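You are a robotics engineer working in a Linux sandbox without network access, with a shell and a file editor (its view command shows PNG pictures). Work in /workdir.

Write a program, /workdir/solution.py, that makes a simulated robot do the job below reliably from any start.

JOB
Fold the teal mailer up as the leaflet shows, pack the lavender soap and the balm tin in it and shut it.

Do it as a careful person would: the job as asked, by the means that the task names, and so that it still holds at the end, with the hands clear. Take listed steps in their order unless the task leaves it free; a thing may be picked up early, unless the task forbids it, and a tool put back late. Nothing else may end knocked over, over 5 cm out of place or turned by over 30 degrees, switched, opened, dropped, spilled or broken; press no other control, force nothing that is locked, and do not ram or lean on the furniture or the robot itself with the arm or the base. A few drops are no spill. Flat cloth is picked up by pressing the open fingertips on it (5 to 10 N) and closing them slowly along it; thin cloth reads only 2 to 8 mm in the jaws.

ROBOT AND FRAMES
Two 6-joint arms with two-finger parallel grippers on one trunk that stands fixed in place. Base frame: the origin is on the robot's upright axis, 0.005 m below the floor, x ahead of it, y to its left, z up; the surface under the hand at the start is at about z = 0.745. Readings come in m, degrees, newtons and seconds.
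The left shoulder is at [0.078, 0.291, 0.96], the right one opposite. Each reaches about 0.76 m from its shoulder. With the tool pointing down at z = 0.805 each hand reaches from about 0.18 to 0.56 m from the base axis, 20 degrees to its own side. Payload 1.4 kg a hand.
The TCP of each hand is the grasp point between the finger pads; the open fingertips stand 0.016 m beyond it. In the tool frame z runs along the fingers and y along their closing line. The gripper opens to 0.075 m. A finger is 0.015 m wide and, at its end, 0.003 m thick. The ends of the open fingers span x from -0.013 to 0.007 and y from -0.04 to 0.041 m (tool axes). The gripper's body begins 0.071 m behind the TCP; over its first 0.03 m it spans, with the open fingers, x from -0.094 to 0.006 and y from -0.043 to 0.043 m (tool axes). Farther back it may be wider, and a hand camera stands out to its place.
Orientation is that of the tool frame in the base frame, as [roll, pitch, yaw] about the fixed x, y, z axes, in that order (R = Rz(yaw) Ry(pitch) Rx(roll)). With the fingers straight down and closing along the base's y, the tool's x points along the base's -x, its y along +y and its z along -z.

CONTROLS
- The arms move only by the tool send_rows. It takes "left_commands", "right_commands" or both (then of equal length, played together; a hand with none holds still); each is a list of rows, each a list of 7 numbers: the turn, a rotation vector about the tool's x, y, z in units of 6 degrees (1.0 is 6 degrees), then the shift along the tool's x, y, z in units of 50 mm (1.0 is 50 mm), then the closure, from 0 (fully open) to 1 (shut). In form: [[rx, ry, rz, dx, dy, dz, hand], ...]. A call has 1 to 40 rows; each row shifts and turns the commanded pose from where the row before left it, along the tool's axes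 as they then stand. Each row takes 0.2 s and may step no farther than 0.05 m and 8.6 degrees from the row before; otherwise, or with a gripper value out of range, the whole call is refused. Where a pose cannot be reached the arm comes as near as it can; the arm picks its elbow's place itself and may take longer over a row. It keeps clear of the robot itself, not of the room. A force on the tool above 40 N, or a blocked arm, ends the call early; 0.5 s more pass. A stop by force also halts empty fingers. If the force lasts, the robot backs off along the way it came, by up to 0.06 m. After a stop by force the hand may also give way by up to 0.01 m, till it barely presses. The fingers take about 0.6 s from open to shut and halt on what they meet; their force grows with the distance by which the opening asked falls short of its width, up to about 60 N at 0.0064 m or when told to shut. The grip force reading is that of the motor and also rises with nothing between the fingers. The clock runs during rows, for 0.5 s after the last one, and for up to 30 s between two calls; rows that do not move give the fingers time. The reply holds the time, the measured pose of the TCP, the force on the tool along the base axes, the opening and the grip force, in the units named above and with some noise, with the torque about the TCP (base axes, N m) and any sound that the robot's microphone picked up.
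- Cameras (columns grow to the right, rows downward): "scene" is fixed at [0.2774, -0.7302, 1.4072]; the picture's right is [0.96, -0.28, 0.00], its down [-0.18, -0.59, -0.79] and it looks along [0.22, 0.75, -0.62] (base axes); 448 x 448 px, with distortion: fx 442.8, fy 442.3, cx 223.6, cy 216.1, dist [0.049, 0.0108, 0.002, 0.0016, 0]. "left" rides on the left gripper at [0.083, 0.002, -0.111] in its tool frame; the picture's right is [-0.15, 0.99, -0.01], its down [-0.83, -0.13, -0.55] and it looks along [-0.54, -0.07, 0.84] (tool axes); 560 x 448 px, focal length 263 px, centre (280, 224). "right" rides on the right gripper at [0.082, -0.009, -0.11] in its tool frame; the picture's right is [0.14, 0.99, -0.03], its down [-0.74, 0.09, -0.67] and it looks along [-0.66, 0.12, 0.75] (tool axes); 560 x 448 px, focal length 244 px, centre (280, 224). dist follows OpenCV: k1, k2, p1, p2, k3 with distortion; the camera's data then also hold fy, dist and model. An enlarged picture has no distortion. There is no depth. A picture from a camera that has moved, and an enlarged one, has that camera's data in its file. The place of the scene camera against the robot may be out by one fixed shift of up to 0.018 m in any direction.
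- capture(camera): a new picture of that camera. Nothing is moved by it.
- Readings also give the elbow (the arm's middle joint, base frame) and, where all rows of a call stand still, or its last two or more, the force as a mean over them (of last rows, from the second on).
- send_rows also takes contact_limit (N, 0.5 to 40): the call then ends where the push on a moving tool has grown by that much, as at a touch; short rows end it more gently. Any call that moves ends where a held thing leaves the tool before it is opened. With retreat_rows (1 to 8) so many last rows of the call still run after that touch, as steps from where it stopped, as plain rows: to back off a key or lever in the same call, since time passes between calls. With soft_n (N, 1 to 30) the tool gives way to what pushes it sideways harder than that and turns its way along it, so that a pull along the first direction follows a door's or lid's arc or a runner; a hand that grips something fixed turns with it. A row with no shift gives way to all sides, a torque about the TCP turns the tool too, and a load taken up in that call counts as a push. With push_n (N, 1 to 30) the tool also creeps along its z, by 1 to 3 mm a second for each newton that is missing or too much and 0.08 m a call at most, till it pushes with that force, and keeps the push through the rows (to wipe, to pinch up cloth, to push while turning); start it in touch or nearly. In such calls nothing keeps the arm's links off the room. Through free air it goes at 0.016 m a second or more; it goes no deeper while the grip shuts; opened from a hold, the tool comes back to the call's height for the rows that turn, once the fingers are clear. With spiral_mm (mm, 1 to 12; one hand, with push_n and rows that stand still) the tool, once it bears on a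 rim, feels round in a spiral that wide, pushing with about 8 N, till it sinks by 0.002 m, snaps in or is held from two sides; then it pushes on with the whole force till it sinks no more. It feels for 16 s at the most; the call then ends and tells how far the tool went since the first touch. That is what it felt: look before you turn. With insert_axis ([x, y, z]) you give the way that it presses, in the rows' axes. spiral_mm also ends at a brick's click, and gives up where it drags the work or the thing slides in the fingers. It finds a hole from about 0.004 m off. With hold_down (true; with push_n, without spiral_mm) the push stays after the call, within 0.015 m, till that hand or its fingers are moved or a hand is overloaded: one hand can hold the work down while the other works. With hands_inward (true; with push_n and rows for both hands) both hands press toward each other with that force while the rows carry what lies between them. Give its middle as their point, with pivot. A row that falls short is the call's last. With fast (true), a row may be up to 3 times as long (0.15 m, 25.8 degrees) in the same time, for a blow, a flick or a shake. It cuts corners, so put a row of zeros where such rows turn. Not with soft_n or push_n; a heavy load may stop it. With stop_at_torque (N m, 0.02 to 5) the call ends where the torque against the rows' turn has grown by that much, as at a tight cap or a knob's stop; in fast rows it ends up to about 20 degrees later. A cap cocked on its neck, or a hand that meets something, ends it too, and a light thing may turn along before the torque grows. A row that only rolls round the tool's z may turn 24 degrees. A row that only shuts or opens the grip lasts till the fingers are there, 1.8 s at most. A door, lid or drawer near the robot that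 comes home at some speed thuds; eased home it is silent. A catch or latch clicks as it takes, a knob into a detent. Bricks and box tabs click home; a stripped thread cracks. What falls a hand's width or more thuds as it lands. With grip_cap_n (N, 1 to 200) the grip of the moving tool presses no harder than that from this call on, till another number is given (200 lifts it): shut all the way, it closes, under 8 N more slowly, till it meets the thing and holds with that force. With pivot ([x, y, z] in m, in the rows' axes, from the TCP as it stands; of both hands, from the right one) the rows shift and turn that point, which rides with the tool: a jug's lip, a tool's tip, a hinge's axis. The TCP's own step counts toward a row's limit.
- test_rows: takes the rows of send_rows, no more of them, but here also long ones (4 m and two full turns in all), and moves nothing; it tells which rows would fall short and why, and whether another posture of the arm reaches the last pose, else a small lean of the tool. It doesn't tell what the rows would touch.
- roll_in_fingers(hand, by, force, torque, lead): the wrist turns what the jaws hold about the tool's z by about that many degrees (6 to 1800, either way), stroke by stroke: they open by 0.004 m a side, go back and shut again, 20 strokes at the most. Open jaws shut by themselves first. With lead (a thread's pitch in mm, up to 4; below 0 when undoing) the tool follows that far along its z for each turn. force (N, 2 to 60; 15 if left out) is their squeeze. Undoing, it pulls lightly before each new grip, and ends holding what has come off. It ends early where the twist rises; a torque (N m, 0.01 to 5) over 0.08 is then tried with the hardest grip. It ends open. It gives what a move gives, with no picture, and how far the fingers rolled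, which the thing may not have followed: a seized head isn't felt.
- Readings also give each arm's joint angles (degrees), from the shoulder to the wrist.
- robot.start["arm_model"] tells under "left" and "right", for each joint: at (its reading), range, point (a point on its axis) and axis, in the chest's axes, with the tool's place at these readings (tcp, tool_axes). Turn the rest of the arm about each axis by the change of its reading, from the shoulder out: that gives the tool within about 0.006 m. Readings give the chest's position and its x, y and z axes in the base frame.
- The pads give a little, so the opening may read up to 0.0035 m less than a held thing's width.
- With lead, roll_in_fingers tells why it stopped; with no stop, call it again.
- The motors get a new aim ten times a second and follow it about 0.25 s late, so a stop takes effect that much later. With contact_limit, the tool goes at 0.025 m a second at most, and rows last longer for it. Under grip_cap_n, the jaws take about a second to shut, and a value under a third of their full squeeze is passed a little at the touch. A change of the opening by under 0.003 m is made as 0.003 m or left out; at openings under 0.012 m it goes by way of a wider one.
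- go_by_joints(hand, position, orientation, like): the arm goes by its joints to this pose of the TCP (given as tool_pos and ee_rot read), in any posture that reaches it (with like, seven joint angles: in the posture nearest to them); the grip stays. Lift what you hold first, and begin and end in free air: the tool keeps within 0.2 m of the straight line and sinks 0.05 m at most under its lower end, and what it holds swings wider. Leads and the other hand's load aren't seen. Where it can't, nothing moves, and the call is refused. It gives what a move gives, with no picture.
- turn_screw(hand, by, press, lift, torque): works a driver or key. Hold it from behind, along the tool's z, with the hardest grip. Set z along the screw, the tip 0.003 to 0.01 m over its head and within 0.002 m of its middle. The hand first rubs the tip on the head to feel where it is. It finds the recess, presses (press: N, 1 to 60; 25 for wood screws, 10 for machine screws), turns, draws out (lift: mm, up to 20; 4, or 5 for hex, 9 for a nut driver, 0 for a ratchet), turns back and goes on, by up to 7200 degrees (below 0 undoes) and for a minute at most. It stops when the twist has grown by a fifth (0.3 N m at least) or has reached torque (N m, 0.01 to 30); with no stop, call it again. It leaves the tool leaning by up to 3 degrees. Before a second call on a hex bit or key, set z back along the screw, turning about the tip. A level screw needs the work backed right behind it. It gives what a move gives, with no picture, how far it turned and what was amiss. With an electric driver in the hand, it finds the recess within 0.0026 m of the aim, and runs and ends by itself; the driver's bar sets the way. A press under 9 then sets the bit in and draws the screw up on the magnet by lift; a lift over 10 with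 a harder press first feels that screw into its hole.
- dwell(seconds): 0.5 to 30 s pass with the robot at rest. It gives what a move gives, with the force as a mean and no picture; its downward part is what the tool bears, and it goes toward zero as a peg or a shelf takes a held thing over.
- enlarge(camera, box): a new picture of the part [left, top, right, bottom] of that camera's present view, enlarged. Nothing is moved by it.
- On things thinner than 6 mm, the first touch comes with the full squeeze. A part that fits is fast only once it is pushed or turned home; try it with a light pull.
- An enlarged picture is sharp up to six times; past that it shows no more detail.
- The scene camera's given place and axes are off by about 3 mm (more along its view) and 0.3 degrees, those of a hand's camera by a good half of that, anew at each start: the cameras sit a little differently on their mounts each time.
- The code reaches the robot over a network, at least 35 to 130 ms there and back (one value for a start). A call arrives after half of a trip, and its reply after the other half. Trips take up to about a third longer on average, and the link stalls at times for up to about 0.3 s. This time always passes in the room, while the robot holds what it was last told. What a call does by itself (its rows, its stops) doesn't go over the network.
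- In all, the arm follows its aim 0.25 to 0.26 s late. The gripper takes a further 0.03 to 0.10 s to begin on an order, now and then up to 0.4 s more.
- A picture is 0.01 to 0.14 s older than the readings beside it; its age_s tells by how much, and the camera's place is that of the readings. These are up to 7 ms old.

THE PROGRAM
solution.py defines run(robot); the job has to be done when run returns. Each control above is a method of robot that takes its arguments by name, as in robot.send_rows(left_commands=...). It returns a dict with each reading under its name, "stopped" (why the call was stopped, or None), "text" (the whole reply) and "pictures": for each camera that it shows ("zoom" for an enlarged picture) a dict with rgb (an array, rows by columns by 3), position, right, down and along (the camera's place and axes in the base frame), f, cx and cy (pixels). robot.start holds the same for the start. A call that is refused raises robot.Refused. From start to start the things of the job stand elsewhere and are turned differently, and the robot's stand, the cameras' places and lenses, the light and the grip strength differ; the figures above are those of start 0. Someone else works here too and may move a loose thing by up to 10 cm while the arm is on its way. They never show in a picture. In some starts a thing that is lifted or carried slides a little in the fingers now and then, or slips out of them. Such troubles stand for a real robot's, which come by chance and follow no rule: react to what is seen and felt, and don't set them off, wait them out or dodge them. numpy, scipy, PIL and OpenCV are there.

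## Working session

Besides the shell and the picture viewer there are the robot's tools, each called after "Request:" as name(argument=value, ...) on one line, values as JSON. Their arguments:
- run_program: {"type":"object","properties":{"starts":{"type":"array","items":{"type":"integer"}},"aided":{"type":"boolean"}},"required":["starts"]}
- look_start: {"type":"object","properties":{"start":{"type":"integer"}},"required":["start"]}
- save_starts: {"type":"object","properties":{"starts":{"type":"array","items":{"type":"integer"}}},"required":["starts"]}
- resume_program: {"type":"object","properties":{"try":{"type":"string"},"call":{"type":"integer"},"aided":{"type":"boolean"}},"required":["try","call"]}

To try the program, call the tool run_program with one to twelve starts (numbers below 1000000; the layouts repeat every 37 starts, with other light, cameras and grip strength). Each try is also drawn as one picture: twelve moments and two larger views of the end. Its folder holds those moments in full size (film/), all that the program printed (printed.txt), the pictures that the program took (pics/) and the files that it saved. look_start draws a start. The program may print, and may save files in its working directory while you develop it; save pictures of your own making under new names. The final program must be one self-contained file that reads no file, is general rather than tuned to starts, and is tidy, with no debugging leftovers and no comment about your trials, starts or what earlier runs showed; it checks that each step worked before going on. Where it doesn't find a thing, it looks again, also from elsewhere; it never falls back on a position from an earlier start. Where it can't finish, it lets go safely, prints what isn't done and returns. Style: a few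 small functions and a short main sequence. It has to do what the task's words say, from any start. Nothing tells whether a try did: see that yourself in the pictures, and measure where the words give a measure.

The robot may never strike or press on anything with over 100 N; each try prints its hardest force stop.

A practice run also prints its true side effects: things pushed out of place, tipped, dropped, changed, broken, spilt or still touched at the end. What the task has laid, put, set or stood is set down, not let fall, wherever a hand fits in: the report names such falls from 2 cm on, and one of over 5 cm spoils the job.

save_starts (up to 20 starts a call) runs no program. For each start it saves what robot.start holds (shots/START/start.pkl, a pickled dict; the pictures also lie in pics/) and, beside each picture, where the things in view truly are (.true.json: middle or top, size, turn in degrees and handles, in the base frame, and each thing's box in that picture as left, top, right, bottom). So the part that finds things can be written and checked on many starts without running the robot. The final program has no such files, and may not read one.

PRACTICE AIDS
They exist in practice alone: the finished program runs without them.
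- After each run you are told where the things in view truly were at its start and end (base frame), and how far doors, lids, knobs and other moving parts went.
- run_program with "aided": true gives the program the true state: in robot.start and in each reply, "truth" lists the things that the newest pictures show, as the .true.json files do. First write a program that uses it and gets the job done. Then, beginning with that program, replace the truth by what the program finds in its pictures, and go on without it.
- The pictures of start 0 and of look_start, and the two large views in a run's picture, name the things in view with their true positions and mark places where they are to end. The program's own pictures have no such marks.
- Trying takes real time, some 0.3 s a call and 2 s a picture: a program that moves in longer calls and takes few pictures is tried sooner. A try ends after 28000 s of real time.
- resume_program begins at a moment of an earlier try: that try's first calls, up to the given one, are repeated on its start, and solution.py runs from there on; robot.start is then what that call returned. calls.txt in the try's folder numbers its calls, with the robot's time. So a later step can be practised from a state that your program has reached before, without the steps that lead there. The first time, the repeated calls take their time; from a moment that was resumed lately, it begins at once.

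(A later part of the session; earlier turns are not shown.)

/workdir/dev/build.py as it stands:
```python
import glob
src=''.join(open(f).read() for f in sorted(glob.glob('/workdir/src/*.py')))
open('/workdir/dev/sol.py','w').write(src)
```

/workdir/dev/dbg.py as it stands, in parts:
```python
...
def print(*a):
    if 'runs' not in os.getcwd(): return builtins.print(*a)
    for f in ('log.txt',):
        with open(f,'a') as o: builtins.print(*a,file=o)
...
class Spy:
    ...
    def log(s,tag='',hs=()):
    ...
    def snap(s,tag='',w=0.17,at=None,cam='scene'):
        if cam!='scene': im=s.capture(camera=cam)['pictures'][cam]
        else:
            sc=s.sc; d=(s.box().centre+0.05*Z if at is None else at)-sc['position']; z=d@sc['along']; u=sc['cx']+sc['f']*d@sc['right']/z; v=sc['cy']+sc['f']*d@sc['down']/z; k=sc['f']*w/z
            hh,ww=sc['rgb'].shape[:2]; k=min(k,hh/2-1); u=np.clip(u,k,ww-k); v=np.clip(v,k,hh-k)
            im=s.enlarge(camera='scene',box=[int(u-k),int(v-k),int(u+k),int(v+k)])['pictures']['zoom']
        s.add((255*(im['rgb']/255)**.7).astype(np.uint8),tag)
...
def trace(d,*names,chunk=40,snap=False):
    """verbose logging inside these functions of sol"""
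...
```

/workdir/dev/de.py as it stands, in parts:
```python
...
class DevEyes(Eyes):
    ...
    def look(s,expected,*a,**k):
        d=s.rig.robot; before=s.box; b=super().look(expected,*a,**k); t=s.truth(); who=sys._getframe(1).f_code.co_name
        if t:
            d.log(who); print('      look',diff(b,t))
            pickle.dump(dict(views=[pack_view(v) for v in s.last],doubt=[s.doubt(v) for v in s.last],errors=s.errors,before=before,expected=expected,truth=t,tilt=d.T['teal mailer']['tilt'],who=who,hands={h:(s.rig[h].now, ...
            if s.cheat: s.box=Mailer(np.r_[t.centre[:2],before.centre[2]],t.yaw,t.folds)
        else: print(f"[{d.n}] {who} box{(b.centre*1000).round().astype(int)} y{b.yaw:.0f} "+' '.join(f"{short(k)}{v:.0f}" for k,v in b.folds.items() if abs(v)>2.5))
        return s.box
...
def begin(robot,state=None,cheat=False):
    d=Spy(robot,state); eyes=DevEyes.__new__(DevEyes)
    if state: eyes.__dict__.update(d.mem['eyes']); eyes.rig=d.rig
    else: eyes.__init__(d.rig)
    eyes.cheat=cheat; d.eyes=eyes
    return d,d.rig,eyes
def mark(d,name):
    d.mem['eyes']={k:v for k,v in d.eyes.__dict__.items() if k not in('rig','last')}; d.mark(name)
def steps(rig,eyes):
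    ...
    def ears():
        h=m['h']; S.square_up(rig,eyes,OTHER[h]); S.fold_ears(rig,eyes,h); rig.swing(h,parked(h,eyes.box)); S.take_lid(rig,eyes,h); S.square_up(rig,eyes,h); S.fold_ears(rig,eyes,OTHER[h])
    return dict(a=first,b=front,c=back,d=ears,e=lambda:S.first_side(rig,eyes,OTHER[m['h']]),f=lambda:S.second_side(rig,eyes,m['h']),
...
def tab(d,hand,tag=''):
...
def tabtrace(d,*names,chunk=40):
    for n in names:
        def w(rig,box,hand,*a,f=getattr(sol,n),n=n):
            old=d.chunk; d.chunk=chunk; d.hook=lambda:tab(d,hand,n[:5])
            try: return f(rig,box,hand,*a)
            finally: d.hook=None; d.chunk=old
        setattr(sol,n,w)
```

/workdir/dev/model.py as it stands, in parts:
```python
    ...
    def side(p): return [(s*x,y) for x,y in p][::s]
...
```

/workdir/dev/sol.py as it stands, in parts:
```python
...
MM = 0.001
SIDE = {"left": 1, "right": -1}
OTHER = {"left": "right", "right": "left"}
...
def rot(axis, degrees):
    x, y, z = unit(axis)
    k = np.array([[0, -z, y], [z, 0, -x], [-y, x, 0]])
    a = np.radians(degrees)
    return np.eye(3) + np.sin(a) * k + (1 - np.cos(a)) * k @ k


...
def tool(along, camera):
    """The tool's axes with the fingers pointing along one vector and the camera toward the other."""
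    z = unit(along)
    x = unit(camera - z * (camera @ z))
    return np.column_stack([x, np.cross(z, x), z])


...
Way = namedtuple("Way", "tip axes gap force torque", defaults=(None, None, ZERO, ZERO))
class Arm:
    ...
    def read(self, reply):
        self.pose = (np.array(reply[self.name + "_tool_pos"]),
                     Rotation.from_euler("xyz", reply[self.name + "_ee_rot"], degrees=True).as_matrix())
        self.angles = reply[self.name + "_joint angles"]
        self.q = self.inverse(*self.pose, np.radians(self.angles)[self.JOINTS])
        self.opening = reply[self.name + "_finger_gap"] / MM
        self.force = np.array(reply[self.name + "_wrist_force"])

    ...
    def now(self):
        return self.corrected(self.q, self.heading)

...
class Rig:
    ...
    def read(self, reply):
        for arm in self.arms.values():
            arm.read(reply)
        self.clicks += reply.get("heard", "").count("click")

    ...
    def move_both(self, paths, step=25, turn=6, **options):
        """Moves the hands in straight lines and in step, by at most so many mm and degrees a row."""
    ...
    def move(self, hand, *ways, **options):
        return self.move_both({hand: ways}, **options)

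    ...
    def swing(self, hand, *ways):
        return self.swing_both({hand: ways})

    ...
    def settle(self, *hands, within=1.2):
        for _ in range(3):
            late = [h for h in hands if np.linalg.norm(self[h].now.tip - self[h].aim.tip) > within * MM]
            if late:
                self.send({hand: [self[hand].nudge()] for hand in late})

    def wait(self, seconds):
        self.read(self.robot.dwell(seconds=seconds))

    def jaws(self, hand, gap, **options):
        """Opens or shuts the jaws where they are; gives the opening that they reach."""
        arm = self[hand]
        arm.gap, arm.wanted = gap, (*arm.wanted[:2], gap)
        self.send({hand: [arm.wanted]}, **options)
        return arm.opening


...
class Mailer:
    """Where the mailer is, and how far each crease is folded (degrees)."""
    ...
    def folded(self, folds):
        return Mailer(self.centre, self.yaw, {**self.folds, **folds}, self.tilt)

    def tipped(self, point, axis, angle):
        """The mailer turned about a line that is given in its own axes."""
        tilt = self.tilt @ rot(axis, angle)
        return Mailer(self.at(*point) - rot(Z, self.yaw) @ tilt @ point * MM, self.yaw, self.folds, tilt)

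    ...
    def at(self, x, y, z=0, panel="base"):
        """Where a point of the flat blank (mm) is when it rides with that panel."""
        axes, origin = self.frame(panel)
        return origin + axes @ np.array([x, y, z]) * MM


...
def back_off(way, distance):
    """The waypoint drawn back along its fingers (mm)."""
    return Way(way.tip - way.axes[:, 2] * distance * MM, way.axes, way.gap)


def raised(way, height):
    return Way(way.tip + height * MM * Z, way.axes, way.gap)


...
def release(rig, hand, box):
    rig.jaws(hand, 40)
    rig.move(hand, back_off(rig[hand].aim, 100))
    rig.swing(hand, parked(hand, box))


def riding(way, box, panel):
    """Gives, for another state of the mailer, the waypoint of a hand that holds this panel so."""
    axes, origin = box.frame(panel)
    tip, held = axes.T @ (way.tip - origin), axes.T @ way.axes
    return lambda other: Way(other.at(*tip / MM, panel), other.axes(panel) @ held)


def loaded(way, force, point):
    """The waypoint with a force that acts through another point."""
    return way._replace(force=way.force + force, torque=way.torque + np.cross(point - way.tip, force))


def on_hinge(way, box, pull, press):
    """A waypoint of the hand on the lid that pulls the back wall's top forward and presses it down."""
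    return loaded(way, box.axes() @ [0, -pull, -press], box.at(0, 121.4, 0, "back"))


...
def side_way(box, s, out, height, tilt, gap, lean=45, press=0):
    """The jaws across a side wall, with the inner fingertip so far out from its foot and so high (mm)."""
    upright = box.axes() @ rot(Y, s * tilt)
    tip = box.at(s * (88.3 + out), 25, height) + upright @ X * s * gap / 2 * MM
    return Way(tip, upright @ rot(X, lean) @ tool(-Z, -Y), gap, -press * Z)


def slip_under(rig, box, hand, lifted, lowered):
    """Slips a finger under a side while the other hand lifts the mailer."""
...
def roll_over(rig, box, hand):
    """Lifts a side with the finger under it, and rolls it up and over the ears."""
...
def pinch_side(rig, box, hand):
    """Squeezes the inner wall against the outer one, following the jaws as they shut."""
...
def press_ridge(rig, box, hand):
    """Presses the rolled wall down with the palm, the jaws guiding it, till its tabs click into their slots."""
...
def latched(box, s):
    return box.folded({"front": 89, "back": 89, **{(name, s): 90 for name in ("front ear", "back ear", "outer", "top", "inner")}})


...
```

Request:
resume_program(try="086_start4", call=218, aided=true)

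```text
start 4: the program ran to its end; ended at 361 s after 54 calls; force stops 0; side effects: gift left front ear is still touched; gift left back ear is still touched; picture: runs/088_start4/film.png
truly, at the start (base frame, m): teal mailer middle [0.373, -0.005, 0.741], turned 58.0 degrees; lavender soap middle [0.335, -0.278, 0.75], turned 53.0 degrees; teal mailer inside top [0.369, -0.003, 0.742], turned 58.0 degrees; balm tin middle [0.356, 0.276, 0.749], turned -57.0 degrees; teal mailer right back ear middle [0.357, 0.134, 0.741], turned to 0.0 degrees (shut 90.0, open 0.0); teal mailer left front ear middle [0.388, -0.145, 0.741], turned to -0.0 degrees (shut 90.0, open 0.0); teal mailer left wall top middle [0.289, -0.138, 0.741], turned to 0.0 degrees (shut 90.0, open 0.0); teal mailer left inner wall middle [0.27, -0.168, 0.741], turned to 0.0 degrees (shut 90.0, open 0.0); teal mailer left outer wall middle [0.308, -0.108, 0.741], turned to -0.0 degrees (shut 90.0, open 0.0); teal mailer right lid wing middle [0.277, 0.174, 0.741], turned to 0.0 degrees (shut 90.0, open 0.0); teal mailer right outer wall middle [0.437, 0.097, 0.741], turned to -0.0 degrees (shut 90.0, open 0.0); teal mailer right wall top middle [0.456, 0.127, 0.741], turned to 0.0 degrees (shut 90.0, open 0.0); teal mailer right inner wall middle [0.475, 0.157, 0.741], turned to 0.0 degrees (shut 90.0, open 0.0); teal mailer back wall middle [0.297, 0.042, 0.741], turned to -0.0 degrees (shut 90.0, open 0.0); teal mailer lid middle [0.223, 0.089, 0.741], turned to -0.0 degrees (shut 90.0, open 0.0); teal mailer front wall middle [0.448, -0.053, 0.741], turned to 0.0 degrees (shut 90.0, open 0.0)
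truly, at the end (base frame, m): teal mailer middle [0.392, -0.003, 0.741], turned -96.0 degrees; lavender soap middle [0.462, -0.372, 0.75], turned 0.0 degrees; teal mailer inside top [0.396, -0.003, 0.742], turned -96.0 degrees; balm tin middle [0.464, 0.38, 0.749], turned -58.0 degrees; teal mailer left back ear middle [0.434, 0.076, 0.773], turned to 94.1 degrees (shut 90.0, open 0.0); teal mailer left outer wall middle [0.405, 0.117, 0.741], turned to 0.2 degrees (shut 90.0, open 0.0); teal mailer left front ear middle [0.349, 0.084, 0.78], turned to 95.7 degrees (shut 90.0, open 0.0); teal mailer left wall top middle [0.409, 0.153, 0.741], turned to 0.0 degrees (shut 90.0, open 0.0); teal mailer back wall middle [0.45, -0.009, 0.773], turned to 87.0 degrees (shut 90.0, open 0.0); teal mailer front wall middle [0.319, 0.005, 0.768], turned to 57.2 degrees (shut 90.0, open 0.0); teal mailer left lid wing middle [0.466, 0.091, 0.861], turned to 0.0 degrees (shut 90.0, open 0.0); teal mailer left inner wall middle [0.412, 0.188, 0.741], turned to -0.0 degrees (shut 90.0, open 0.0); teal mailer lid middle [0.455, -0.01, 0.86], turned to -0.7 degrees (shut 90.0, open 0.0); teal mailer right back ear middle [0.416, -0.091, 0.773], turned to 90.3 degrees (shut 90.0, open 0.0); teal mailer right front ear middle [0.332, -0.081, 0.781], turned to 91.2 degrees (shut 90.0, open 0.0); teal mailer right outer wall middle [0.38, -0.123, 0.741], turned to 0.3 degrees (shut 90.0, open 0.0)
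truly, parts that move: teal mailer right back ear turns from 90 (shut) to 0 (open) degrees: 0 at the start, 0 to 90.4 on the way, 90.3 at the end; teal mailer left front ear turns from 90 (shut) to 0 (open) degrees: -0 at the start, -0 to 97.6 on the way, 95.7 at the end; teal mailer left wall top turns from 90 (shut) to 0 (open) degrees: 0 at the start, 0 to 0 on the way, 0 at the end; teal mailer left inner wall turns from 90 (shut) to 0 (open) degrees: 0 at the start, 0 to 0 on the way, -0 at the end; teal mailer left outer wall turns from 90 (shut) to 0 (open) degrees: -0 at the start, -0 to 0.2 on the way, 0.2 at the end; teal mailer right lid wing turns from 90 (shut) to 0 (open) degrees: 0 at the start, 0 to 0.4 on the way, 0.4 at the end; teal mailer right outer wall turns from 90 (shut) to 0 (open) degrees: -0 at the start, -0 to 0.3 on the way, 0.3 at the end; teal mailer right wall top turns from 90 (shut) to 0 (open) degrees: 0 at the start, 0 to 0 on the way, -0 at the end
```

```bash
cd /workdir && dev/lg 1
```

```text
=== 088_start4
[223] B90 box[384 -3 741] y-91 l[-284 -89 185] e[-2 -2 0] f[0 0 0] g0.2 r[60 71 141] e[2 3 -3] f[-2 2 13] g2.2 F56 B81 L6
[226] run box[384 -3 741] y-91 F56 B81 L6 | d[-1. -0.4 0. ] dy-0.2 w+-3/0
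 # 227 {'left hand out of reach, approached as far as the arm can': "row 12 (row 12: the arm would meet the robot's body; short by 0.008 m and 3.0 degrees)"}
 # 230 {'left hand out of reach, approached as far as the arm can': "row 1 (row 1: the arm would meet the robot's body; short by 0.003 m and 2.0 degrees)"}
 # 233 {'left hand out of reach, approached as far as the arm can': "row 1 (row 1: the arm would meet the robot's body; short by 0.004 m and 1.0 degrees)"}
 # 236 {'left hand out of reach, approached as far as the arm can': "row 1 (row 1: the arm would meet the robot's body; short by 0.004 m and 1.0 degrees)"}
 # 239 {'left hand out of reach, approached as far as the arm can': "row 1 (row 1: the arm would meet the robot's body; short by 0.004 m and 1.0 degrees)"}
 # 242 {'left hand out of reach, approached as far as the arm can': "row 1 (row 1: the arm would meet the robot's body; short by 0.004 m and 1.0 degrees)"}
[247] at box[383 -3 741] y-90 l[-82 16 16] e[0 0 0] f[-1 0 -1] g30.4 r[59 73 145] e[0 0 0] f[1 0 0] g2.2 F56 B82 L5
[249] pinched box[382 -3 741] y-90 l[-83 17 16] e[-1 0 0] f[0 0 1] g2.6 r[58 74 145] e[0 0 0] f[0 0 1] g2.2 F56 B82 L5
14.4
[251] 0 4 box[382 -3 741] y-91 l[-84 17 16] e[-2 1 0] f[1 -1 1] g2.6 r[60 70 142] e[1 -6 -2] f[-3 4 11] g2.2 F56 B82 L6
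[252] 0.2 8 box[385 -2 741] y-93 l[-82 17 14] e[-1 3 0] f[-1 -8 7] g2.6 r[59 68 142] e[1 -7 -2] f[-2 4 12] g2.2 F56 B83 L4
[253] 0.4 10 box[387 -1 741] y-94 l[-82 16 11] e[-1 2 0] f[-1 -8 8] g2.6 r[59 65 142] e[2 -9 -2] f[-1 4 10] g2.2 F57 B87 fe-94
[254] 0.6 10 box[388 -1 741] y-94 l[-81 15 11] e[0 1 3] f[-2 -11 13] g2.6 r[59 65 142] e[3 -9 -2] f[-1 4 11] g2.4 F57 B87 fe-95 be-94
[255] 0.8 10 box[389 -1 741] y-95 l[-80 16 10] e[1 0 5] f[-1 -13 15] g2.6 r[60 65 142] e[4 -8 -2] f[-2 4 9] g2.4 F57 B87 fe-96 be-95
[256] 1 10 box[392 -3 741] y-96 l[-80 15 10] e[3 1 8] f[-1 -12 16] g2.6 r[59 65 142] e[6 -7 -2] f[-2 4 9] g2.6 F57 B87 fe-98 be-96
[257] 1 12 box[392 -3 741] y-96 l[-80 15 10] e[3 2 8] f[-1 -15 19] g2.6 r[59 64 142] e[6 -7 -2] f[-1 5 8] g2.6 F57 B87 fe-98 be-96
[258] 1 14 box[392 -3 741] y-96 l[-80 16 10] e[3 2 8] f[0 -15 20] g2.6 r[58 64 142] e[6 -7 -2] f[-3 7 10] g2.6 F57 B87 fe-98 be-96
[259] 1 16 box[392 -3 741] y-96 l[-80 16 10] e[3 2 8] f[-1 -17 20] g2.6 r[58 64 142] e[5 -8 -2] f[0 6 10] g2.6 F57 B87 fe-98 be-96
[260] hard box[392 -3 741] y-96 l[-81 16 10] e[3 2 8] f[0 -16 22] g2.2 r[58 64 142] e[5 -8 -2] f[0 5 12] g2.6 F57 B87 fe-98 be-96
58.1
[264] relax box[392 -3 741] y-96 l[-80 14 10] e[1 -2 0] f[-1 -3 6] g2.0 r[58 69 146] e[0 6 4] f[-2 3 1] g2.2 F57 B87 fe-96 be-94
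[267] released box[392 -3 741] y-96 l[-80 14 10] e[1 -2 0] f[-1 -1 4] g2.0 r[284 -66 184] e[-1 -3 0] f[0 1 1] g0.0 F57 B87 fe-96 be-94
[268] 10s box[392 -3 741] y-96 l[-80 14 10] e[1 -2 0] f[-1 0 5] g2.0 r[286 -63 184] e[1 0 -1] f[0 1 1] g0.0 F57 B87 fe-96 be-94
[272] run box[392 -3 741] y-96 F57 B87 fe-96 be-94 | d[-0.4 -0. -0. ] dy0.0 fe-91/96 be-91/94 <q 272>
```

View /workdir/tmp/sheet0.png

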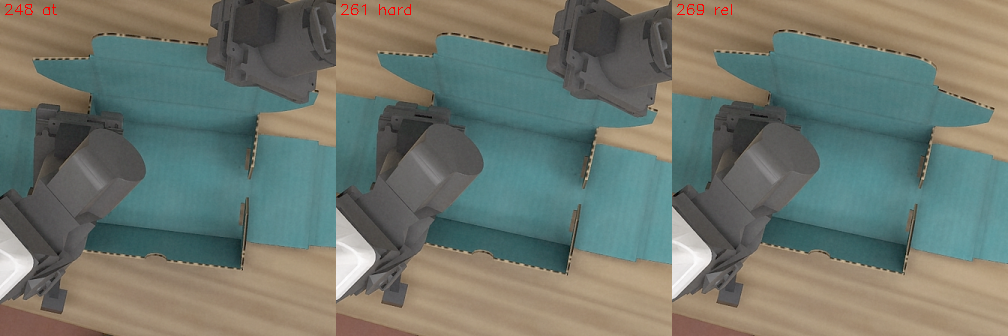

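```bash
cd /workdir && cat dev/geo.py | head -40; cat > solution.py <<'E'
import sys; sys.path.insert(0,'/workdir/dev')
from de import *
def run(robot):
    d,rig,eyes=begin(robot,'086_start4/d',True)
    hand,holder='left','right'; s=-SIDE[hand]
    lid=riding(rig[holder].now,eyes.box,'lid')
    box=eyes.box.folded({'back':91,'lid':-6})
    axes=box.axes()@rot(X,50)@tool(-Z,-Y)
    def way(F,press=0,push=0,up=0,gap=None):
        p=box.folded({'front':F,('front ear',s):90}).at(105*s,-118,0,('front ear',s))+up*MM*Z
        return loaded(Way(p-axes@[6,0,-87]*MM,axes,gap),box.axes()@[0,push,-press],p)
    F0=box.folds['front']
    rig.swing(hand,way(80,up=80,gap=24)); rig.move(hand,way(80,up=25),way(F0,up=8),step=12); rig.settle(hand); d.log('at',list(SIDE)); d.snap('at')
    rig.move(holder,on_hinge(rig[holder].now,box,0,8),step=4)
    rig.move(hand,way(F0),way(F0,4,1),way(F0,10,2),step=3); d.log('on',list(SIDE))
    for F in np.linspace(F0,91,8):
        rig.move_both({hand:[way(F,12,5)],holder:[on_hinge(lid(box),box,6,12)]},step=2); d.log(f'{F:.0f}',list(SIDE))
    d.snap('sq')
    rig.jaws(hand,0,grip_cap_n=60); d.log('hard',list(SIDE)); print(d.r[hand+'_finger_force']); d.snap('hard')
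    rig.move_both({hand:[rig[hand].now._replace(force=-5*Z)],holder:[rig[holder].now]}); d.log('relax',list(SIDE))
    release(rig,holder,box); d.log('released',list(SIDE)); rig.wait(10); d.log('10s',list(SIDE)); d.snap('rel'); eyes.look(box.folded({'front':90})); mark(d,'q')
E
```

```text
# offline geometry: gripper point clouds, clearance, simple renderer
import sys; sys.path.insert(0,'/workdir/dev')
from sol import *
import pickle
from scipy.spatial import ConvexHull, cKDTree
np.set_printoptions(precision=1,suppress=True,linewidth=200)
def boxv(x,y,z): return np.array([(a,b,c) for a in x for b in y for c in z],float)
def cyl(c,ax,r,h,n=12):
    F=tool(np.array(ax,float),np.array([.3,.5,.8])); t=np.arange(n)*2*np.pi/n
    return np.array([np.array(c)+F@[r*np.cos(a),r*np.sin(a),k*h/2] for a in t for k in(-1,1)])
def parts(gap):
    g=gap/2; P={}
    for s in(1,-1):
        P['f%d'%s]=np.array([(x,s*(g+k*t),z) for x,z,t in((6,16,3),(-7,16,3),(6,-12,6),(-35,-12,6)) for k in(0,1)],float)
        P['F%d'%s]=np.array([(x,s*(g+k*t),z) for x,z,t in((6,-12,6),(-35,-12,6),(6,-60,18),(-62,-38,14),(-80,-60,18)) for k in(0,1)],float)
    P['plate']=boxv((-96,6),(-45,45),(-60,-85)); P['motor']=cyl((-44,0,-130),Z,30,90); P['cam']=boxv((77,103),(-16,16),(-109,-135)); P['brk']=boxv((0,80),(-8,8),(-128,-136))
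    P['wrist']=cyl((-44,0,-190),X,32,80)
    return P
def solids(way,gap): return {k:way.tip+(v*MM-Arm.TIP)@way.axes.T for k,v in parts(gap).items()}
def inpoly(poly,p): return np.array([cv2.pointPolygonTest(np.array(poly,'f'),(float(x),float(y)),False)>=0 for x,y in p])
_PP={}
def panelpts(k):
    if k not in _PP:
        a=np.array(PANELS[k][3],float); g=np.mgrid[a[:,0].min():a[:,0].max():4,a[:,1].min():a[:,1].max():4].reshape(2,-1).T
        e=np.vstack([np.linspace(p,q,int(np.linalg.norm(q-p)/3)+2) for p,q in zip(a,np.roll(a,-1,0))]); g=np.vstack([g[inpoly(a,g)],e]); _PP[k]=np.c_[g,0*g[:,0]]*MM
    return _PP[k]
def sd(v,P): E=ConvexHull(v).equations; return (P@E[:,:3].T+E[:,3]).max(1)
def nm(k): return k if isinstance(k,str) else k[0]+'+-'[k[1]<0]
def clear(way,gap,m,z0,lim=6):
    S=solids(way,gap); out=[]
    for k,v in S.items():
        d=(v[:,2].min()-z0)/MM
        if d<lim: out.append(f'{k}:table {d:.0f}')
        if m:
            for p in PANELS:
                R,t=m.frame(p); d=sd(v,panelpts(p)@R.T+t).min()/MM-1.5
                if d<lim: out.append(f'{k}:{nm(p)} {d:.0f}')
    return out
def dense(v):
    h=ConvexHull(v); w=np.random.default_rng(0).dirichlet([.4]*3,30); return np.vstack([v]+[w@v[t] for t in h.simplices])
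```

Request:
resume_program(try="086_start4", call=218, aided=true)

```text
start 4: the program ran to its end; ended at 344 s after 31 calls; force stops 0; side effects: gift is still touched; gift back is still touched; gift left back ear is still touched; gift left front ear is still touched; gift lid is still touched; picture: runs/089_start4/film.png
truly, at the start (base frame, m): teal mailer middle [0.373, -0.005, 0.741], turned 58.0 degrees; lavender soap middle [0.335, -0.278, 0.75], turned 53.0 degrees; teal mailer inside top [0.369, -0.003, 0.742], turned 58.0 degrees; balm tin middle [0.356, 0.276, 0.749], turned -57.0 degrees; teal mailer right back ear middle [0.357, 0.134, 0.741], turned to 0.0 degrees (shut 90.0, open 0.0); teal mailer left front ear middle [0.388, -0.145, 0.741], turned to -0.0 degrees (shut 90.0, open 0.0); teal mailer left wall top middle [0.289, -0.138, 0.741], turned to 0.0 degrees (shut 90.0, open 0.0); teal mailer left inner wall middle [0.27, -0.168, 0.741], turned to 0.0 degrees (shut 90.0, open 0.0); teal mailer left outer wall middle [0.308, -0.108, 0.741], turned to -0.0 degrees (shut 90.0, open 0.0); teal mailer right lid wing middle [0.277, 0.174, 0.741], turned to 0.0 degrees (shut 90.0, open 0.0); teal mailer right outer wall middle [0.437, 0.097, 0.741], turned to -0.0 degrees (shut 90.0, open 0.0); teal mailer right wall top middle [0.456, 0.127, 0.741], turned to 0.0 degrees (shut 90.0, open 0.0); teal mailer right inner wall middle [0.475, 0.157, 0.741], turned to 0.0 degrees (shut 90.0, open 0.0); teal mailer back wall middle [0.297, 0.042, 0.741], turned to -0.0 degrees (shut 90.0, open 0.0); teal mailer lid middle [0.223, 0.089, 0.741], turned to -0.0 degrees (shut 90.0, open 0.0); teal mailer front wall middle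 [0.448, -0.053, 0.741], turned to 0.0 degrees (shut 90.0, open 0.0)
truly, at the end (base frame, m): teal mailer middle [0.358, -0.003, 0.741], turned -93.0 degrees; lavender soap middle [0.462, -0.372, 0.75], turned 0.0 degrees; teal mailer inside top [0.362, -0.003, 0.742], turned -93.0 degrees; balm tin middle [0.464, 0.38, 0.749], turned -58.0 degrees; teal mailer left back ear middle [0.392, 0.08, 0.771], turned to 90.0 degrees (shut 90.0, open 0.0); teal mailer left outer wall middle [0.363, 0.118, 0.741], turned to 0.0 degrees (shut 90.0, open 0.0); teal mailer left front ear middle [0.327, 0.081, 0.774], turned to 95.0 degrees (shut 90.0, open 0.0); teal mailer left wall top middle [0.365, 0.154, 0.741], turned to 0.0 degrees (shut 90.0, open 0.0); teal mailer back wall middle [0.413, -0.006, 0.773], turned to 92.1 degrees (shut 90.0, open 0.0); teal mailer left lid wing middle [0.425, 0.095, 0.86], turned to 0.0 degrees (shut 90.0, open 0.0); teal mailer left inner wall middle [0.367, 0.189, 0.741], turned to -0.0 degrees (shut 90.0, open 0.0); teal mailer front wall middle [0.298, 0.0, 0.773], turned to 83.9 degrees (shut 90.0, open 0.0); teal mailer lid middle [0.42, -0.006, 0.86], turned to -10.8 degrees (shut 90.0, open 0.0); teal mailer right back ear middle [0.384, -0.089, 0.771], turned to 90.4 degrees (shut 90.0, open 0.0); teal mailer right front ear middle [0.319, -0.086, 0.774], turned to 91.2 degrees (shut 90.0, open 0.0); teal mailer tuck flap middle [0.433, -0.007, 0.943], turned to -0.3 degrees (shut 90.0, open 0.0)
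truly, parts that move: teal mailer right back ear turns from 90 (shut) to 0 (open) degrees: 0 at the start, 0 to 90.4 on the way, 90.4 at the end; teal mailer left front ear turns from 90 (shut) to 0 (open) degrees: -0 at the start, -0 to 108.8 on the way, 95 at the end; teal mailer left wall top turns from 90 (shut) to 0 (open) degrees: 0 at the start, 0 to 0 on the way, 0 at the end; teal mailer left inner wall turns from 90 (shut) to 0 (open) degrees: 0 at the start, 0 to 0 on the way, -0 at the end; teal mailer left outer wall turns from 90 (shut) to 0 (open) degrees: -0 at the start, -0 to 0.2 on the way, 0 at the end; teal mailer right lid wing turns from 90 (shut) to 0 (open) degrees: 0 at the start, 0 to 0.4 on the way, 0.4 at the end; teal mailer right outer wall turns from 90 (shut) to 0 (open) degrees: -0 at the start, -0 to 0.3 on the way, 0.3 at the end; teal mailer right wall top turns from 90 (shut) to 0 (open) degrees: 0 at the start, 0 to 0 on the way, -0 at the end
```

```bash
cd /workdir && dev/lg 1
```

```text
=== 089_start4
[226] at box[385 -2 741] y-90 l[-81 4 16] e[1 3 3] f[0 -1 9] g24.4 r[59 77 143] e[4 8 -3] f[-1 1 4] g2.2 F55 B76 L13 fe-94
[229] on box[385 -2 741] y-90 l[-71 14 19] e[11 12 13] f[0 0 14] g24.2 r[61 79 142] e[2 1 -1] f[-3 1 4] g2.2 F63 B76 L14 fe-108
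[230] 56 box[385 -2 741] y-90 l[-71 18 19] e[11 17 14] f[0 1 14] g24.2 r[59 60 141] e[0 -7 -3] f[0 4 12] g2.2 F66 B92 L-7 fe-108 be-94
[231] 61 box[385 -2 741] y-91 l[-72 24 17] e[10 17 11] f[-1 1 10] g24.2 r[59 60 141] e[1 -7 -3] f[-1 4 12] g2.2 F72 B92 L-7 fe-109 be-94
[232] 66 box[357 -3 741] y-92 l[-83 47 7] e[2 9 -1] f[0 1 8] g24.2 r[59 70 141] e[4 -27 -4] f[-1 3 14] g2.2 F92 B92 L-13 fe-97 be-94
[233] 71 box[357 -3 741] y-92 l[-85 48 4] e[0 5 -3] f[0 0 6] g24.2 r[59 70 141] e[4 -27 -4] f[0 3 13] g2.2 F92 B92 L-13 fe-94 be-94
[234] 76 box[357 -3 741] y-92 l[-86 51 2] e[-2 2 -5] f[0 -1 6] g24.2 r[59 70 141] e[4 -27 -4] f[-2 4 13] g2.2 F92 B92 L-13 fe-94 be-94
[235] 81 box[357 -3 741] y-92 l[-86 52 1] e[-1 -3 -6] f[-1 -4 9] g24.2 r[59 70 141] e[4 -27 -4] f[0 4 12] g2.2 F92 B92 L-13 fe-94 be-94
[236] 86 box[357 -3 741] y-92 l[-84 53 0] e[1 -7 -6] f[0 -9 14] g24.2 r[59 70 140] e[4 -26 -4] f[-1 3 13] g2.2 F89 B92 L-13 fe-94 be-94
[237] 91 box[357 -3 741] y-92 l[-79 54 0] e[6 -12 -4] f[-1 -14 19] g24.4 r[59 70 140] e[4 -26 -4] f[-1 3 12] g2.2 F86 B92 L-13 fe-96 be-94
[239] hard box[358 -3 741] y-92 l[-84 53 0] e[1 -10 -4] f[-4 -11 18] g2.2 r[59 70 140] e[5 -26 -4] f[0 3 14] g2.2 F85 B92 L-13 fe-96
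58.2
[241] relax box[358 -3 741] y-93 l[-83 52 1] e[2 -2 1] f[-2 0 5] g2.2 r[58 74 143] e[-1 3 3] f[3 0 3] g2.2 F84 B92 L-13 fe-96
[244] released box[358 -3 741] y-93 l[-82 51 1] e[2 -2 1] f[-1 2 5] g2.2 r[278 -49 185] e[-1 -3 1] f[1 0 0] g0.9 F84 B92 L-11 fe-95
[245] 10s box[358 -3 741] y-93 l[-82 51 1] e[2 -2 1] f[0 0 5] g2.2 r[281 -45 184] e[1 1 0] f[0 1 0] g0.9 F84 B92 L-11 fe-95
[249] run box[358 -3 741] y-93 F84 B92 L-11 fe-95 | d[-0. 1.5 -0. ] dy-0.4 fe-91/95 <q 249>
```

View /workdir/tmp/sheet0.png

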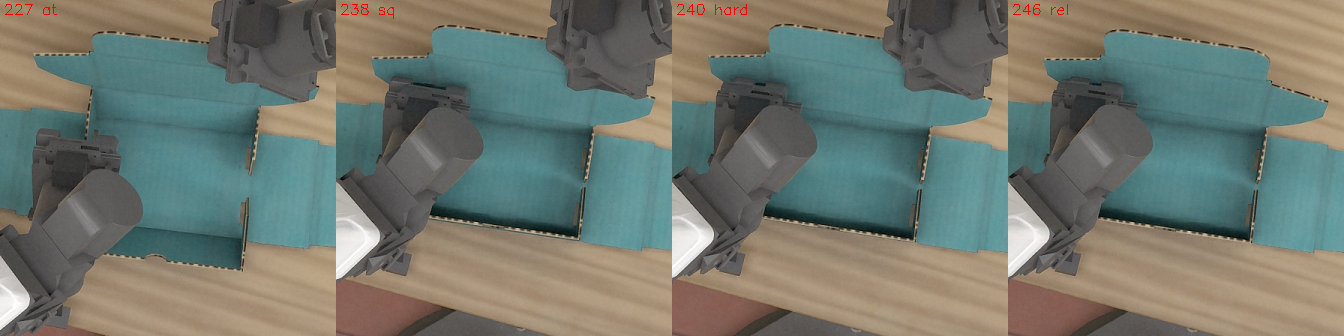

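```bash
cd /workdir && cat > dev/ed.py <<'E'
# helper: replace / insert / delete top-level defs in src files
import re
def span(t,name):
    m=re.search(r'^(def|class) %s\b'%re.escape(name),t,re.M); assert m,name
    n=re.search(r'\n\n\n(?=\S)',t[m.start():]); return m.start(),(m.start()+n.end() if n else len(t))
def put(code,after=None,f='e_ops'):
    p=f'/workdir/src/{f}.py'; t=open(p).read()
    for c in re.split(r'\n\n\n(?=def |class )',code.strip('\n')):
        name=re.search(r'^(?:def|class) (\w+)',c,re.M)[1]
        if re.search(r'^(def|class) %s\b'%name,t,re.M): a,b=span(t,name)
        else: a=b=span(t,after)[1]
        t=t[:a].rstrip('\n')+'\n\n\n'+c+'\n\n\n'+t[b:] if not t[:a].rstrip().split('\n')[-1].startswith('#') else t[:a]+c+'\n\n\n'+t[b:]
        after=name
    open(p,'w').write(t.rstrip('\n')+'\n')
def drop(*names,f='e_ops'):
    p=f'/workdir/src/{f}.py'; t=open(p).read()
    for n in names: a,b=span(t,n); t=t[:a]+t[b:]
    open(p,'w').write(t.rstrip('\n')+'\n')
def sub(a,b,f='e_ops'):
    p=f'/workdir/{f}' if '.' in f else f'/workdir/src/{f}.py'; t=open(p).read(); assert t.count(a)==1,(t.count(a),a); open(p,'w').write(t.replace(a,b))
E
PYTHONPATH=dev python3 - <<'E'
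from ed import *
put('''
def palm_on(box, point, gap=None, push=0, press=0):
    """The jaws astride a side of the box, with the palm's edge bearing on that point."""
    axes = box.axes() @ rot(X, 45) @ tool(-Z, -Y)
    return loaded(Way(point - axes @ [6, 0, -77] * MM, axes, gap), box.axes() @ [0, push, -press], point)


def clamp_ears(rig, eyes, hand):
    """Stands the front and the back wall upright, and holds them so by their two ears on one side."""
    box, s, holder = eyes.box, -SIDE[hand], OTHER[hand]
    lid, front = riding(rig[holder].now, box, "lid")(box.folded({"back": 91, "lid": -6})), box.folds["front"]

    def top(angle, above=0):
        return box.folded({"front": angle}).at(85 * s, -118, 20, "front") + above * MM * Z

    rig.move(holder, on_hinge(lid, box, 0, 4), on_hinge(lid, box, 2, 12), step=4)
    rig.swing(hand, palm_on(box, top(80, 80), 26))
    rig.move(hand, palm_on(box, top(80, 25)), palm_on(box, top(front, 10)), step=12)
    rig.settle(hand)
    rig.jaws(hand, 9)
    rig.move(hand, *[palm_on(box, top(front), press=press) for press in (0, 3, 6)],
             *[palm_on(box, top(angle), None, 3, 9) for angle in np.linspace(front, 91, 8)], step=2)
    rig.move_both({hand: [palm_on(box, top(91), None, 5, 12)] * 4, holder: [on_hinge(lid, box, 6, 14)] * 4})
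    rig.jaws(hand, 0, grip_cap_n=60)
    rig.move_both({hand: [rig[hand].now._replace(force=-5 * Z)], holder: [rig[holder].now]})
    release(rig, holder, box)
    eyes.look(box.folded({"front": 90, "back": 90, "lid": 0}))
''','fold_ears')
put('''
def fold_side(rig, eyes, hand):
    box, s, holder = eyes.box, -SIDE[hand], OTHER[hand]
    hold = riding(rig[holder].now, box, "base")
    box = Mailer([0.385, 0, box.centre[2]], -90, box.folds)
    rig.move(holder, hold(box), step=8)
    box = eyes.look(box)
    rig.clicks = 0
    slip_under(rig, box, hand, hold(box.tipped(-90 * s * X, -s * Y, 6)), hold(box))
    rig.move(holder, hold(box)._replace(force=-8 * Z))
    roll_over(rig, box, hand)
    pinch_side(rig, box, hand)
    press_ridge(rig, box, hand)
    eyes.look(latched(box, s))
''','latched')
E
python3 dev/build.py; cat > solution.py <<'E'
import sys; sys.path.insert(0,'/workdir/dev')
from de import *
def exp(d,box,hand):
    rig=d.rig; d.eyes.box=box; mark(d,'p'); d.snap('p'); d.hook=lambda:tab(d,hand)
    way = side_way(box, -SIDE[hand], -9.5, 14, 0, 12)._replace(gap=None)
    def press(*forces): rig.move(hand, *[loaded(way, -force * Z, back_off(way, 80).tip) for force in forces], step=1.5)
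    rig.move(hand,rig[hand].now); rig.jaws(hand,12); tab(d,hand,'!12')
    for f in range(0,27,3):
        press(f); rig.wait(1); tab(d,hand,f'!{f}')
    press(10,0); rig.move(hand,raised(way,12)); tab(d,hand,'!up'); d.log('',list(SIDE))
def run(robot):
    d,rig,eyes=begin(robot,'086_start4/d',True)
    sol.press_ridge=lambda rig,box,hand:exp(d,box,hand)
    trace(d,'clamp_ears','slip_under',snap=True); trace(d,'roll_over',chunk=14,snap=True); tabtrace(d,'pinch_side')
    sol.clamp_ears(rig,eyes,'left'); mark(d,'q')
    sol.fold_side(rig,eyes,'right'); mark(d,'r'); d.snap('r')
E
```

```text
(no output)
```

Request:
resume_program(try="086_start4", call=218, aided=true)

```text
start 4: the program ran to its end; ended at 396 s after 78 calls; force stops 0; side effects: gift left back ear is still touched; gift right side is still touched; gift right inner is still touched; gift left front ear is still touched; picture: runs/090_start4/film.png
truly, at the start (base frame, m): teal mailer middle [0.373, -0.005, 0.741], turned 58.0 degrees; lavender soap middle [0.335, -0.278, 0.75], turned 53.0 degrees; teal mailer inside top [0.369, -0.003, 0.742], turned 58.0 degrees; balm tin middle [0.356, 0.276, 0.749], turned -57.0 degrees; teal mailer right back ear middle [0.357, 0.134, 0.741], turned to 0.0 degrees (shut 90.0, open 0.0); teal mailer left front ear middle [0.388, -0.145, 0.741], turned to -0.0 degrees (shut 90.0, open 0.0); teal mailer left wall top middle [0.289, -0.138, 0.741], turned to 0.0 degrees (shut 90.0, open 0.0); teal mailer left inner wall middle [0.27, -0.168, 0.741], turned to 0.0 degrees (shut 90.0, open 0.0); teal mailer left outer wall middle [0.308, -0.108, 0.741], turned to -0.0 degrees (shut 90.0, open 0.0); teal mailer right lid wing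 middle [0.277, 0.174, 0.741], turned to 0.0 degrees (shut 90.0, open 0.0); teal mailer right outer wall middle [0.437, 0.097, 0.741], turned to -0.0 degrees (shut 90.0, open 0.0); teal mailer right wall top middle [0.456, 0.127, 0.741], turned to 0.0 degrees (shut 90.0, open 0.0); teal mailer right inner wall middle [0.475, 0.157, 0.741], turned to 0.0 degrees (shut 90.0, open 0.0); teal mailer back wall middle [0.297, 0.042, 0.741], turned to -0.0 degrees (shut 90.0, open 0.0); teal mailer lid middle [0.223, 0.089, 0.741], turned to -0.0 degrees (shut 90.0, open 0.0); teal mailer front wall middle [0.448, -0.053, 0.741], turned to 0.0 degrees (shut 90.0, open 0.0)
truly, at the end (base frame, m): teal mailer middle [0.384, -0.001, 0.741], turned -90.0 degrees; lavender soap middle [0.462, -0.372, 0.75], turned 0.0 degrees; teal mailer inside top [0.388, -0.001, 0.742], turned -90.0 degrees; balm tin middle [0.464, 0.38, 0.749], turned -58.0 degrees; teal mailer right outer wall middle [0.384, -0.089, 0.773], turned to 90.1 degrees (shut 90.0, open 0.0); teal mailer left back ear middle [0.414, 0.085, 0.771], turned to 89.1 degrees (shut 90.0, open 0.0); teal mailer right wall top middle [0.384, -0.086, 0.807], turned to 65.4 degrees (shut 90.0, open 0.0); teal mailer left outer wall middle [0.383, 0.12, 0.741], turned to 0.7 degrees (shut 90.0, open 0.0); teal mailer right front ear middle [0.349, -0.086, 0.775], turned to 89.8 degrees (shut 90.0, open 0.0); teal mailer left front ear middle [0.347, 0.085, 0.775], turned to 87.7 degrees (shut 90.0, open 0.0); teal mailer left wall top middle [0.383, 0.156, 0.742], turned to 0.0 degrees (shut 90.0, open 0.0); teal mailer back wall middle [0.44, 0.0, 0.773], turned to 91.3 degrees (shut 90.0, open 0.0); teal mailer right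 lid wing middle [0.442, -0.101, 0.861], turned to -1.5 degrees (shut 90.0, open 0.0); teal mailer left lid wing middle [0.439, 0.101, 0.861], turned to 0.0 degrees (shut 90.0, open 0.0); teal mailer left inner wall middle [0.382, 0.191, 0.742], turned to -0.0 degrees (shut 90.0, open 0.0); teal mailer front wall middle [0.323, -0.001, 0.773], turned to 82.2 degrees (shut 90.0, open 0.0)
truly, parts that move: teal mailer right back ear turns from 90 (shut) to 0 (open) degrees: 0 at the start, 0 to 90.5 on the way, 89.6 at the end; teal mailer left front ear turns from 90 (shut) to 0 (open) degrees: -0 at the start, -0 to 91.5 on the way, 87.7 at the end; teal mailer left wall top turns from 90 (shut) to 0 (open) degrees: 0 at the start, 0 to 0 on the way, 0 at the end; teal mailer left inner wall turns from 90 (shut) to 0 (open) degrees: 0 at the start, 0 to 0 on the way, -0 at the end; teal mailer left outer wall turns from 90 (shut) to 0 (open) degrees: -0 at the start, -0 to 5.9 on the way, 0.7 at the end; teal mailer right lid wing turns from 90 (shut) to 0 (open) degrees: 0 at the start, -2 to 0.4 on the way, -1.5 at the end; teal mailer right outer wall turns from 90 (shut) to 0 (open) degrees: -0 at the start, -0 to 90.4 on the way, 90.1 at the end; teal mailer right wall top turns from 90 (shut) to 0 (open) degrees: 0 at the start, 0 to 69.3 on the way, 65.4 at the end
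```

```bash
cd /workdir && dev/lg 1
```

```text
=== 090_start4
> clamp_ears
[222] . box[384 -2 741] y-91 r[60 72 142] e[1 3 -3] f[-2 1 10] g2.2 F56 B83 L3
[223] . box[384 -2 741] y-91 r[60 70 141] e[2 2 -3] f[-2 2 14] g2.2 F56 B84 L2
[224] . box[384 -2 741] y-91 l[-83 10 83] e[-1 -6 -5] f[-1 1 1] g26.4 F56 B85
[225] . box[384 -2 741] y-91 l[-83 -11 15] e[-2 -1 -1] f[1 0 1] g26.4 F56 B86
[226] . box[384 -2 741] y-91 l[-82 -8 17] e[0 2 0] f[0 -1 1] g26.4 F56 B86
[227] . box[384 -2 741] y-91 l[-81 -12 15] e[1 -2 -1] f[-1 0 0] g26.4 F56 B86
[228] . box[384 -2 741] y-90 l[-81 -9 17] e[1 1 0] f[1 -1 -1] g26.4 F56 B86
[229] . box[384 -2 741] y-90 l[-81 -8 17] e[1 2 1] f[-1 0 -1] g8.8 F56 B86
[230] . box[384 -2 741] y-91 l[-82 31 3] e[0 2 -2] f[-1 -4 8] g8.8 F92 B90 L-5
[231] . box[384 -2 741] y-91 l[-82 31 3] e[0 2 -2] f[-1 -5 10] g8.8 r[61 59 139] e[2 -9 -5] f[-2 5 15] g2.2 F92 B92 L-8
[232] . box[384 -2 741] y-91 l[-83 31 3] e[-1 3 -2] f[0 -5 10] g2.2 F92 B92 L-7
[233] . box[384 -2 741] y-91 l[-82 31 3] e[1 0 0] f[-1 -6 13] g2.2 r[61 62 142] e[0 3 3] f[-2 2 7] g2.2 F92 B92 L-7
[234] . box[384 -2 741] y-91 r[59 63 143] e[-1 4 4] f[1 0 3] g2.2 F92 B92 L-8
[235] . box[384 -2 741] y-91 r[58 65 144] e[-3 6 5] f[3 -1 1] g2.2 F92 B92 L-8
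[236] . box[384 -2 741] y-91 r[59 62 142] e[-2 3 3] f[2 -1 -1] g40.3 F92 B92 L-3
[237] . box[384 -2 741] y-91 r[123 74 217] e[-1 5 2] f[0 -3 0] g40.3 F92 B92 L-3
[238] . box[384 -2 741] y-91 r[279 -80 184] e[0 0 -1] f[-1 1 1] g0.0 F92 B92 L-3
[241] clamp_ears box[384 -2 741] y-91 F92 B92 L-3 | d[-0.1 -0.3 -0. ] dy0.0 F81/92 <q 242>
[246] fold_side box[383 0 742] y-90 t1 F91 B92 L-3 | d[ 0. -0.1 -1. ] dy0.2 
> slip_under
[247] . box[384 0 749] y-90 t5 l[-84 31 -3] e[-1 1 1] f[0 0 1] g2.0 F91 B92 L-3 o-5
[248] . box[383 0 750] y-90 t6 r[262 21 50] e[0 -6 -5] f[0 0 0] g0.0 F91 B92 L-3 o-6
[249] . box[383 -1 750] y-90 t6 r[246 20 -11] e[0 -6 -3] f[-1 1 0] g0.0 F91 B92 L-3 o-6
[250] . box[383 -1 750] y-90 t6 r[247 29 -9] e[1 2 -1] f[0 0 -1] g0.0 F91 B92 L-3 o-6
[251] . box[383 -1 750] y-90 t6 r[246 28 -7] e[0 1 1] f[-1 -1 -1] g0.0 F91 B92 L-3 o-6
[252] . box[383 -1 750] y-90 t6 r[246 26 -8] e[0 -1 0] f[-1 0 -1] g0.0 F91 B92 L-3 o-6
[253] . box[384 0 750] y-90 t6 r[210 26 -12] e[4 0 -2] f[1 1 -1] g0.0 F91 B92 L-3 o-6
[254] . box[384 -1 746] y-90 t3 l[-84 31 1] e[0 1 3] f[-1 -2 1] g2.0 F88 B92 L-3 o+5 t+2 i+2 o-3
[255] . box[384 -1 742] y-90 t1 l[-83 31 5] e[0 1 3] f[-2 -2 4] g2.0 F78 B91 L-3 o+8 t+4 i+4
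> roll_over
[259] . box[384 -1 742] y-90 t1 r[129 28 98] e[33 0 12] f[1 0 -2] g0.0 F78 B92 L-3 o+68 t+6 i+5
[260] . box[384 -1 741] y-90 t1 r[79 33 100] e[-17 6 12] f[0 -1 1] g34.5 F78 B91 L-3 t+27 i+14 w+-2
[261] . box[384 -1 741] y-90 t1 r[96 31 91] e[0 4 4] f[1 0 2] g75.0 F78 B91 L-3 t+29 i+13 w+-2
[262] . box[384 -1 741] y-90 r[74 25 44] e[2 -2 22] f[0 0 3] g62.3 F78 B91 L-3 fe+96 t+67 i+40 w+-2
[263] . box[384 -1 741] y-90 r[74 22 15] e[2 -5 -6] f[0 -1 2] g45.8 F78 B91 L-3 t+56 w+-2
[265] pinch tab 72.8,3.7 o89.9 t54 F78 B91 g15.8/53N tip[82 17 18] f[5 1 10]
[266] pinch tab 77.8,2.7 o90.1 t58 F78 B91 g11.7/36N tip[85 16 17] f[1 0 8]
[267] pinch tab 82.1,2.6 o90.4 t57 F78 B91 g8.4/48N tip[87 17 17] f[0 2 7] <p 268>
[271] tab 80.3,2.6 o90.4 t57 F78 B91 g10.3/4N tip[86 18 18] f[1 1 2]
[271] !12 tab 80.3,2.6 o90.4 t57 F78 B91 g10.3/4N tip[86 18 18] f[1 1 2]
[272] tab 79.8,2.4 o90.4 t59 F78 B91 g11.0/3N tip[86 22 20] f[3 -6 10]
[273] !0 tab 79.8,2.4 o90.4 t59 F78 B91 g11.0/3N tip[85 22 20] f[3 -6 11]
[275] !3 tab 79.8,2.4 o90.4 t60 F78 B91 g11.0/3N tip[86 22 19] f[3 -5 12]
[277] !6 tab 79.9,2.3 o90.4 t61 F78 B91 g11.0/2N tip[86 22 19] f[2 -5 15]
[279] !9 tab 79.9,2.2 o90.4 t62 F78 B91 g11.0/1N tip[86 22 18] f[2 -5 16]
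[281] !12 tab 80.1,2.0 o90.3 t64 F78 B91 g10.8/1N tip[87 22 18] f[2 -5 19]
[283] !15 tab 80.4,1.8 o90.1 t66 F78 B91 g10.8/2N tip[87 21 17] f[2 -4 22]
[285] tab 80.5,1.5 o89.9 t68 F78 B91 g10.8/1N tip[87 21 17] f[2 -3 24]
[285] !18 tab 80.5,1.5 o89.9 t68 F78 B91 g10.8/1N tip[87 21 17] f[2 -3 24]
[287] !21 tab 80.4,1.4 o89.9 t69 F78 B91 g10.8/1N tip[88 20 16] f[1 -3 25]
[289] !24 tab 80.4,1.4 o89.9 t69 F78 B91 g10.8/2N tip[90 17 12] f[2 -2 26]
[290] tab 80.4,1.4 o89.9 t69 F78 B91 g10.8/2N tip[87 23 19] f[2 -7 15]
[292] tab 80.5,1.8 o90.1 t66 F78 B91 g10.8/1N tip[86 23 25] f[-1 0 -2]
[292] !up tab 80.5,1.8 o90.1 t66 F78 B91 g10.8/1N tip[86 23 25] f[-1 0 -2]
[292] box[384 -1 741] y-90 l[-84 30 3] e[-1 -1 0] f[-3 -2 16] g2.2 r[90 27 19] e[2 0 -1] f[-1 0 -2] g10.8 F78 B91 L-3 t+66 i+113 w+-2
[295] fold_side box[384 -1 741] y-90 F78 B91 L-3 t+66 i+113 w+-2 | d[-1.1 2.6 -0. ] dy0.8 F87/78 t+89/66 i+90/113 w+2/-2 fe-90/88 <r 295>
```

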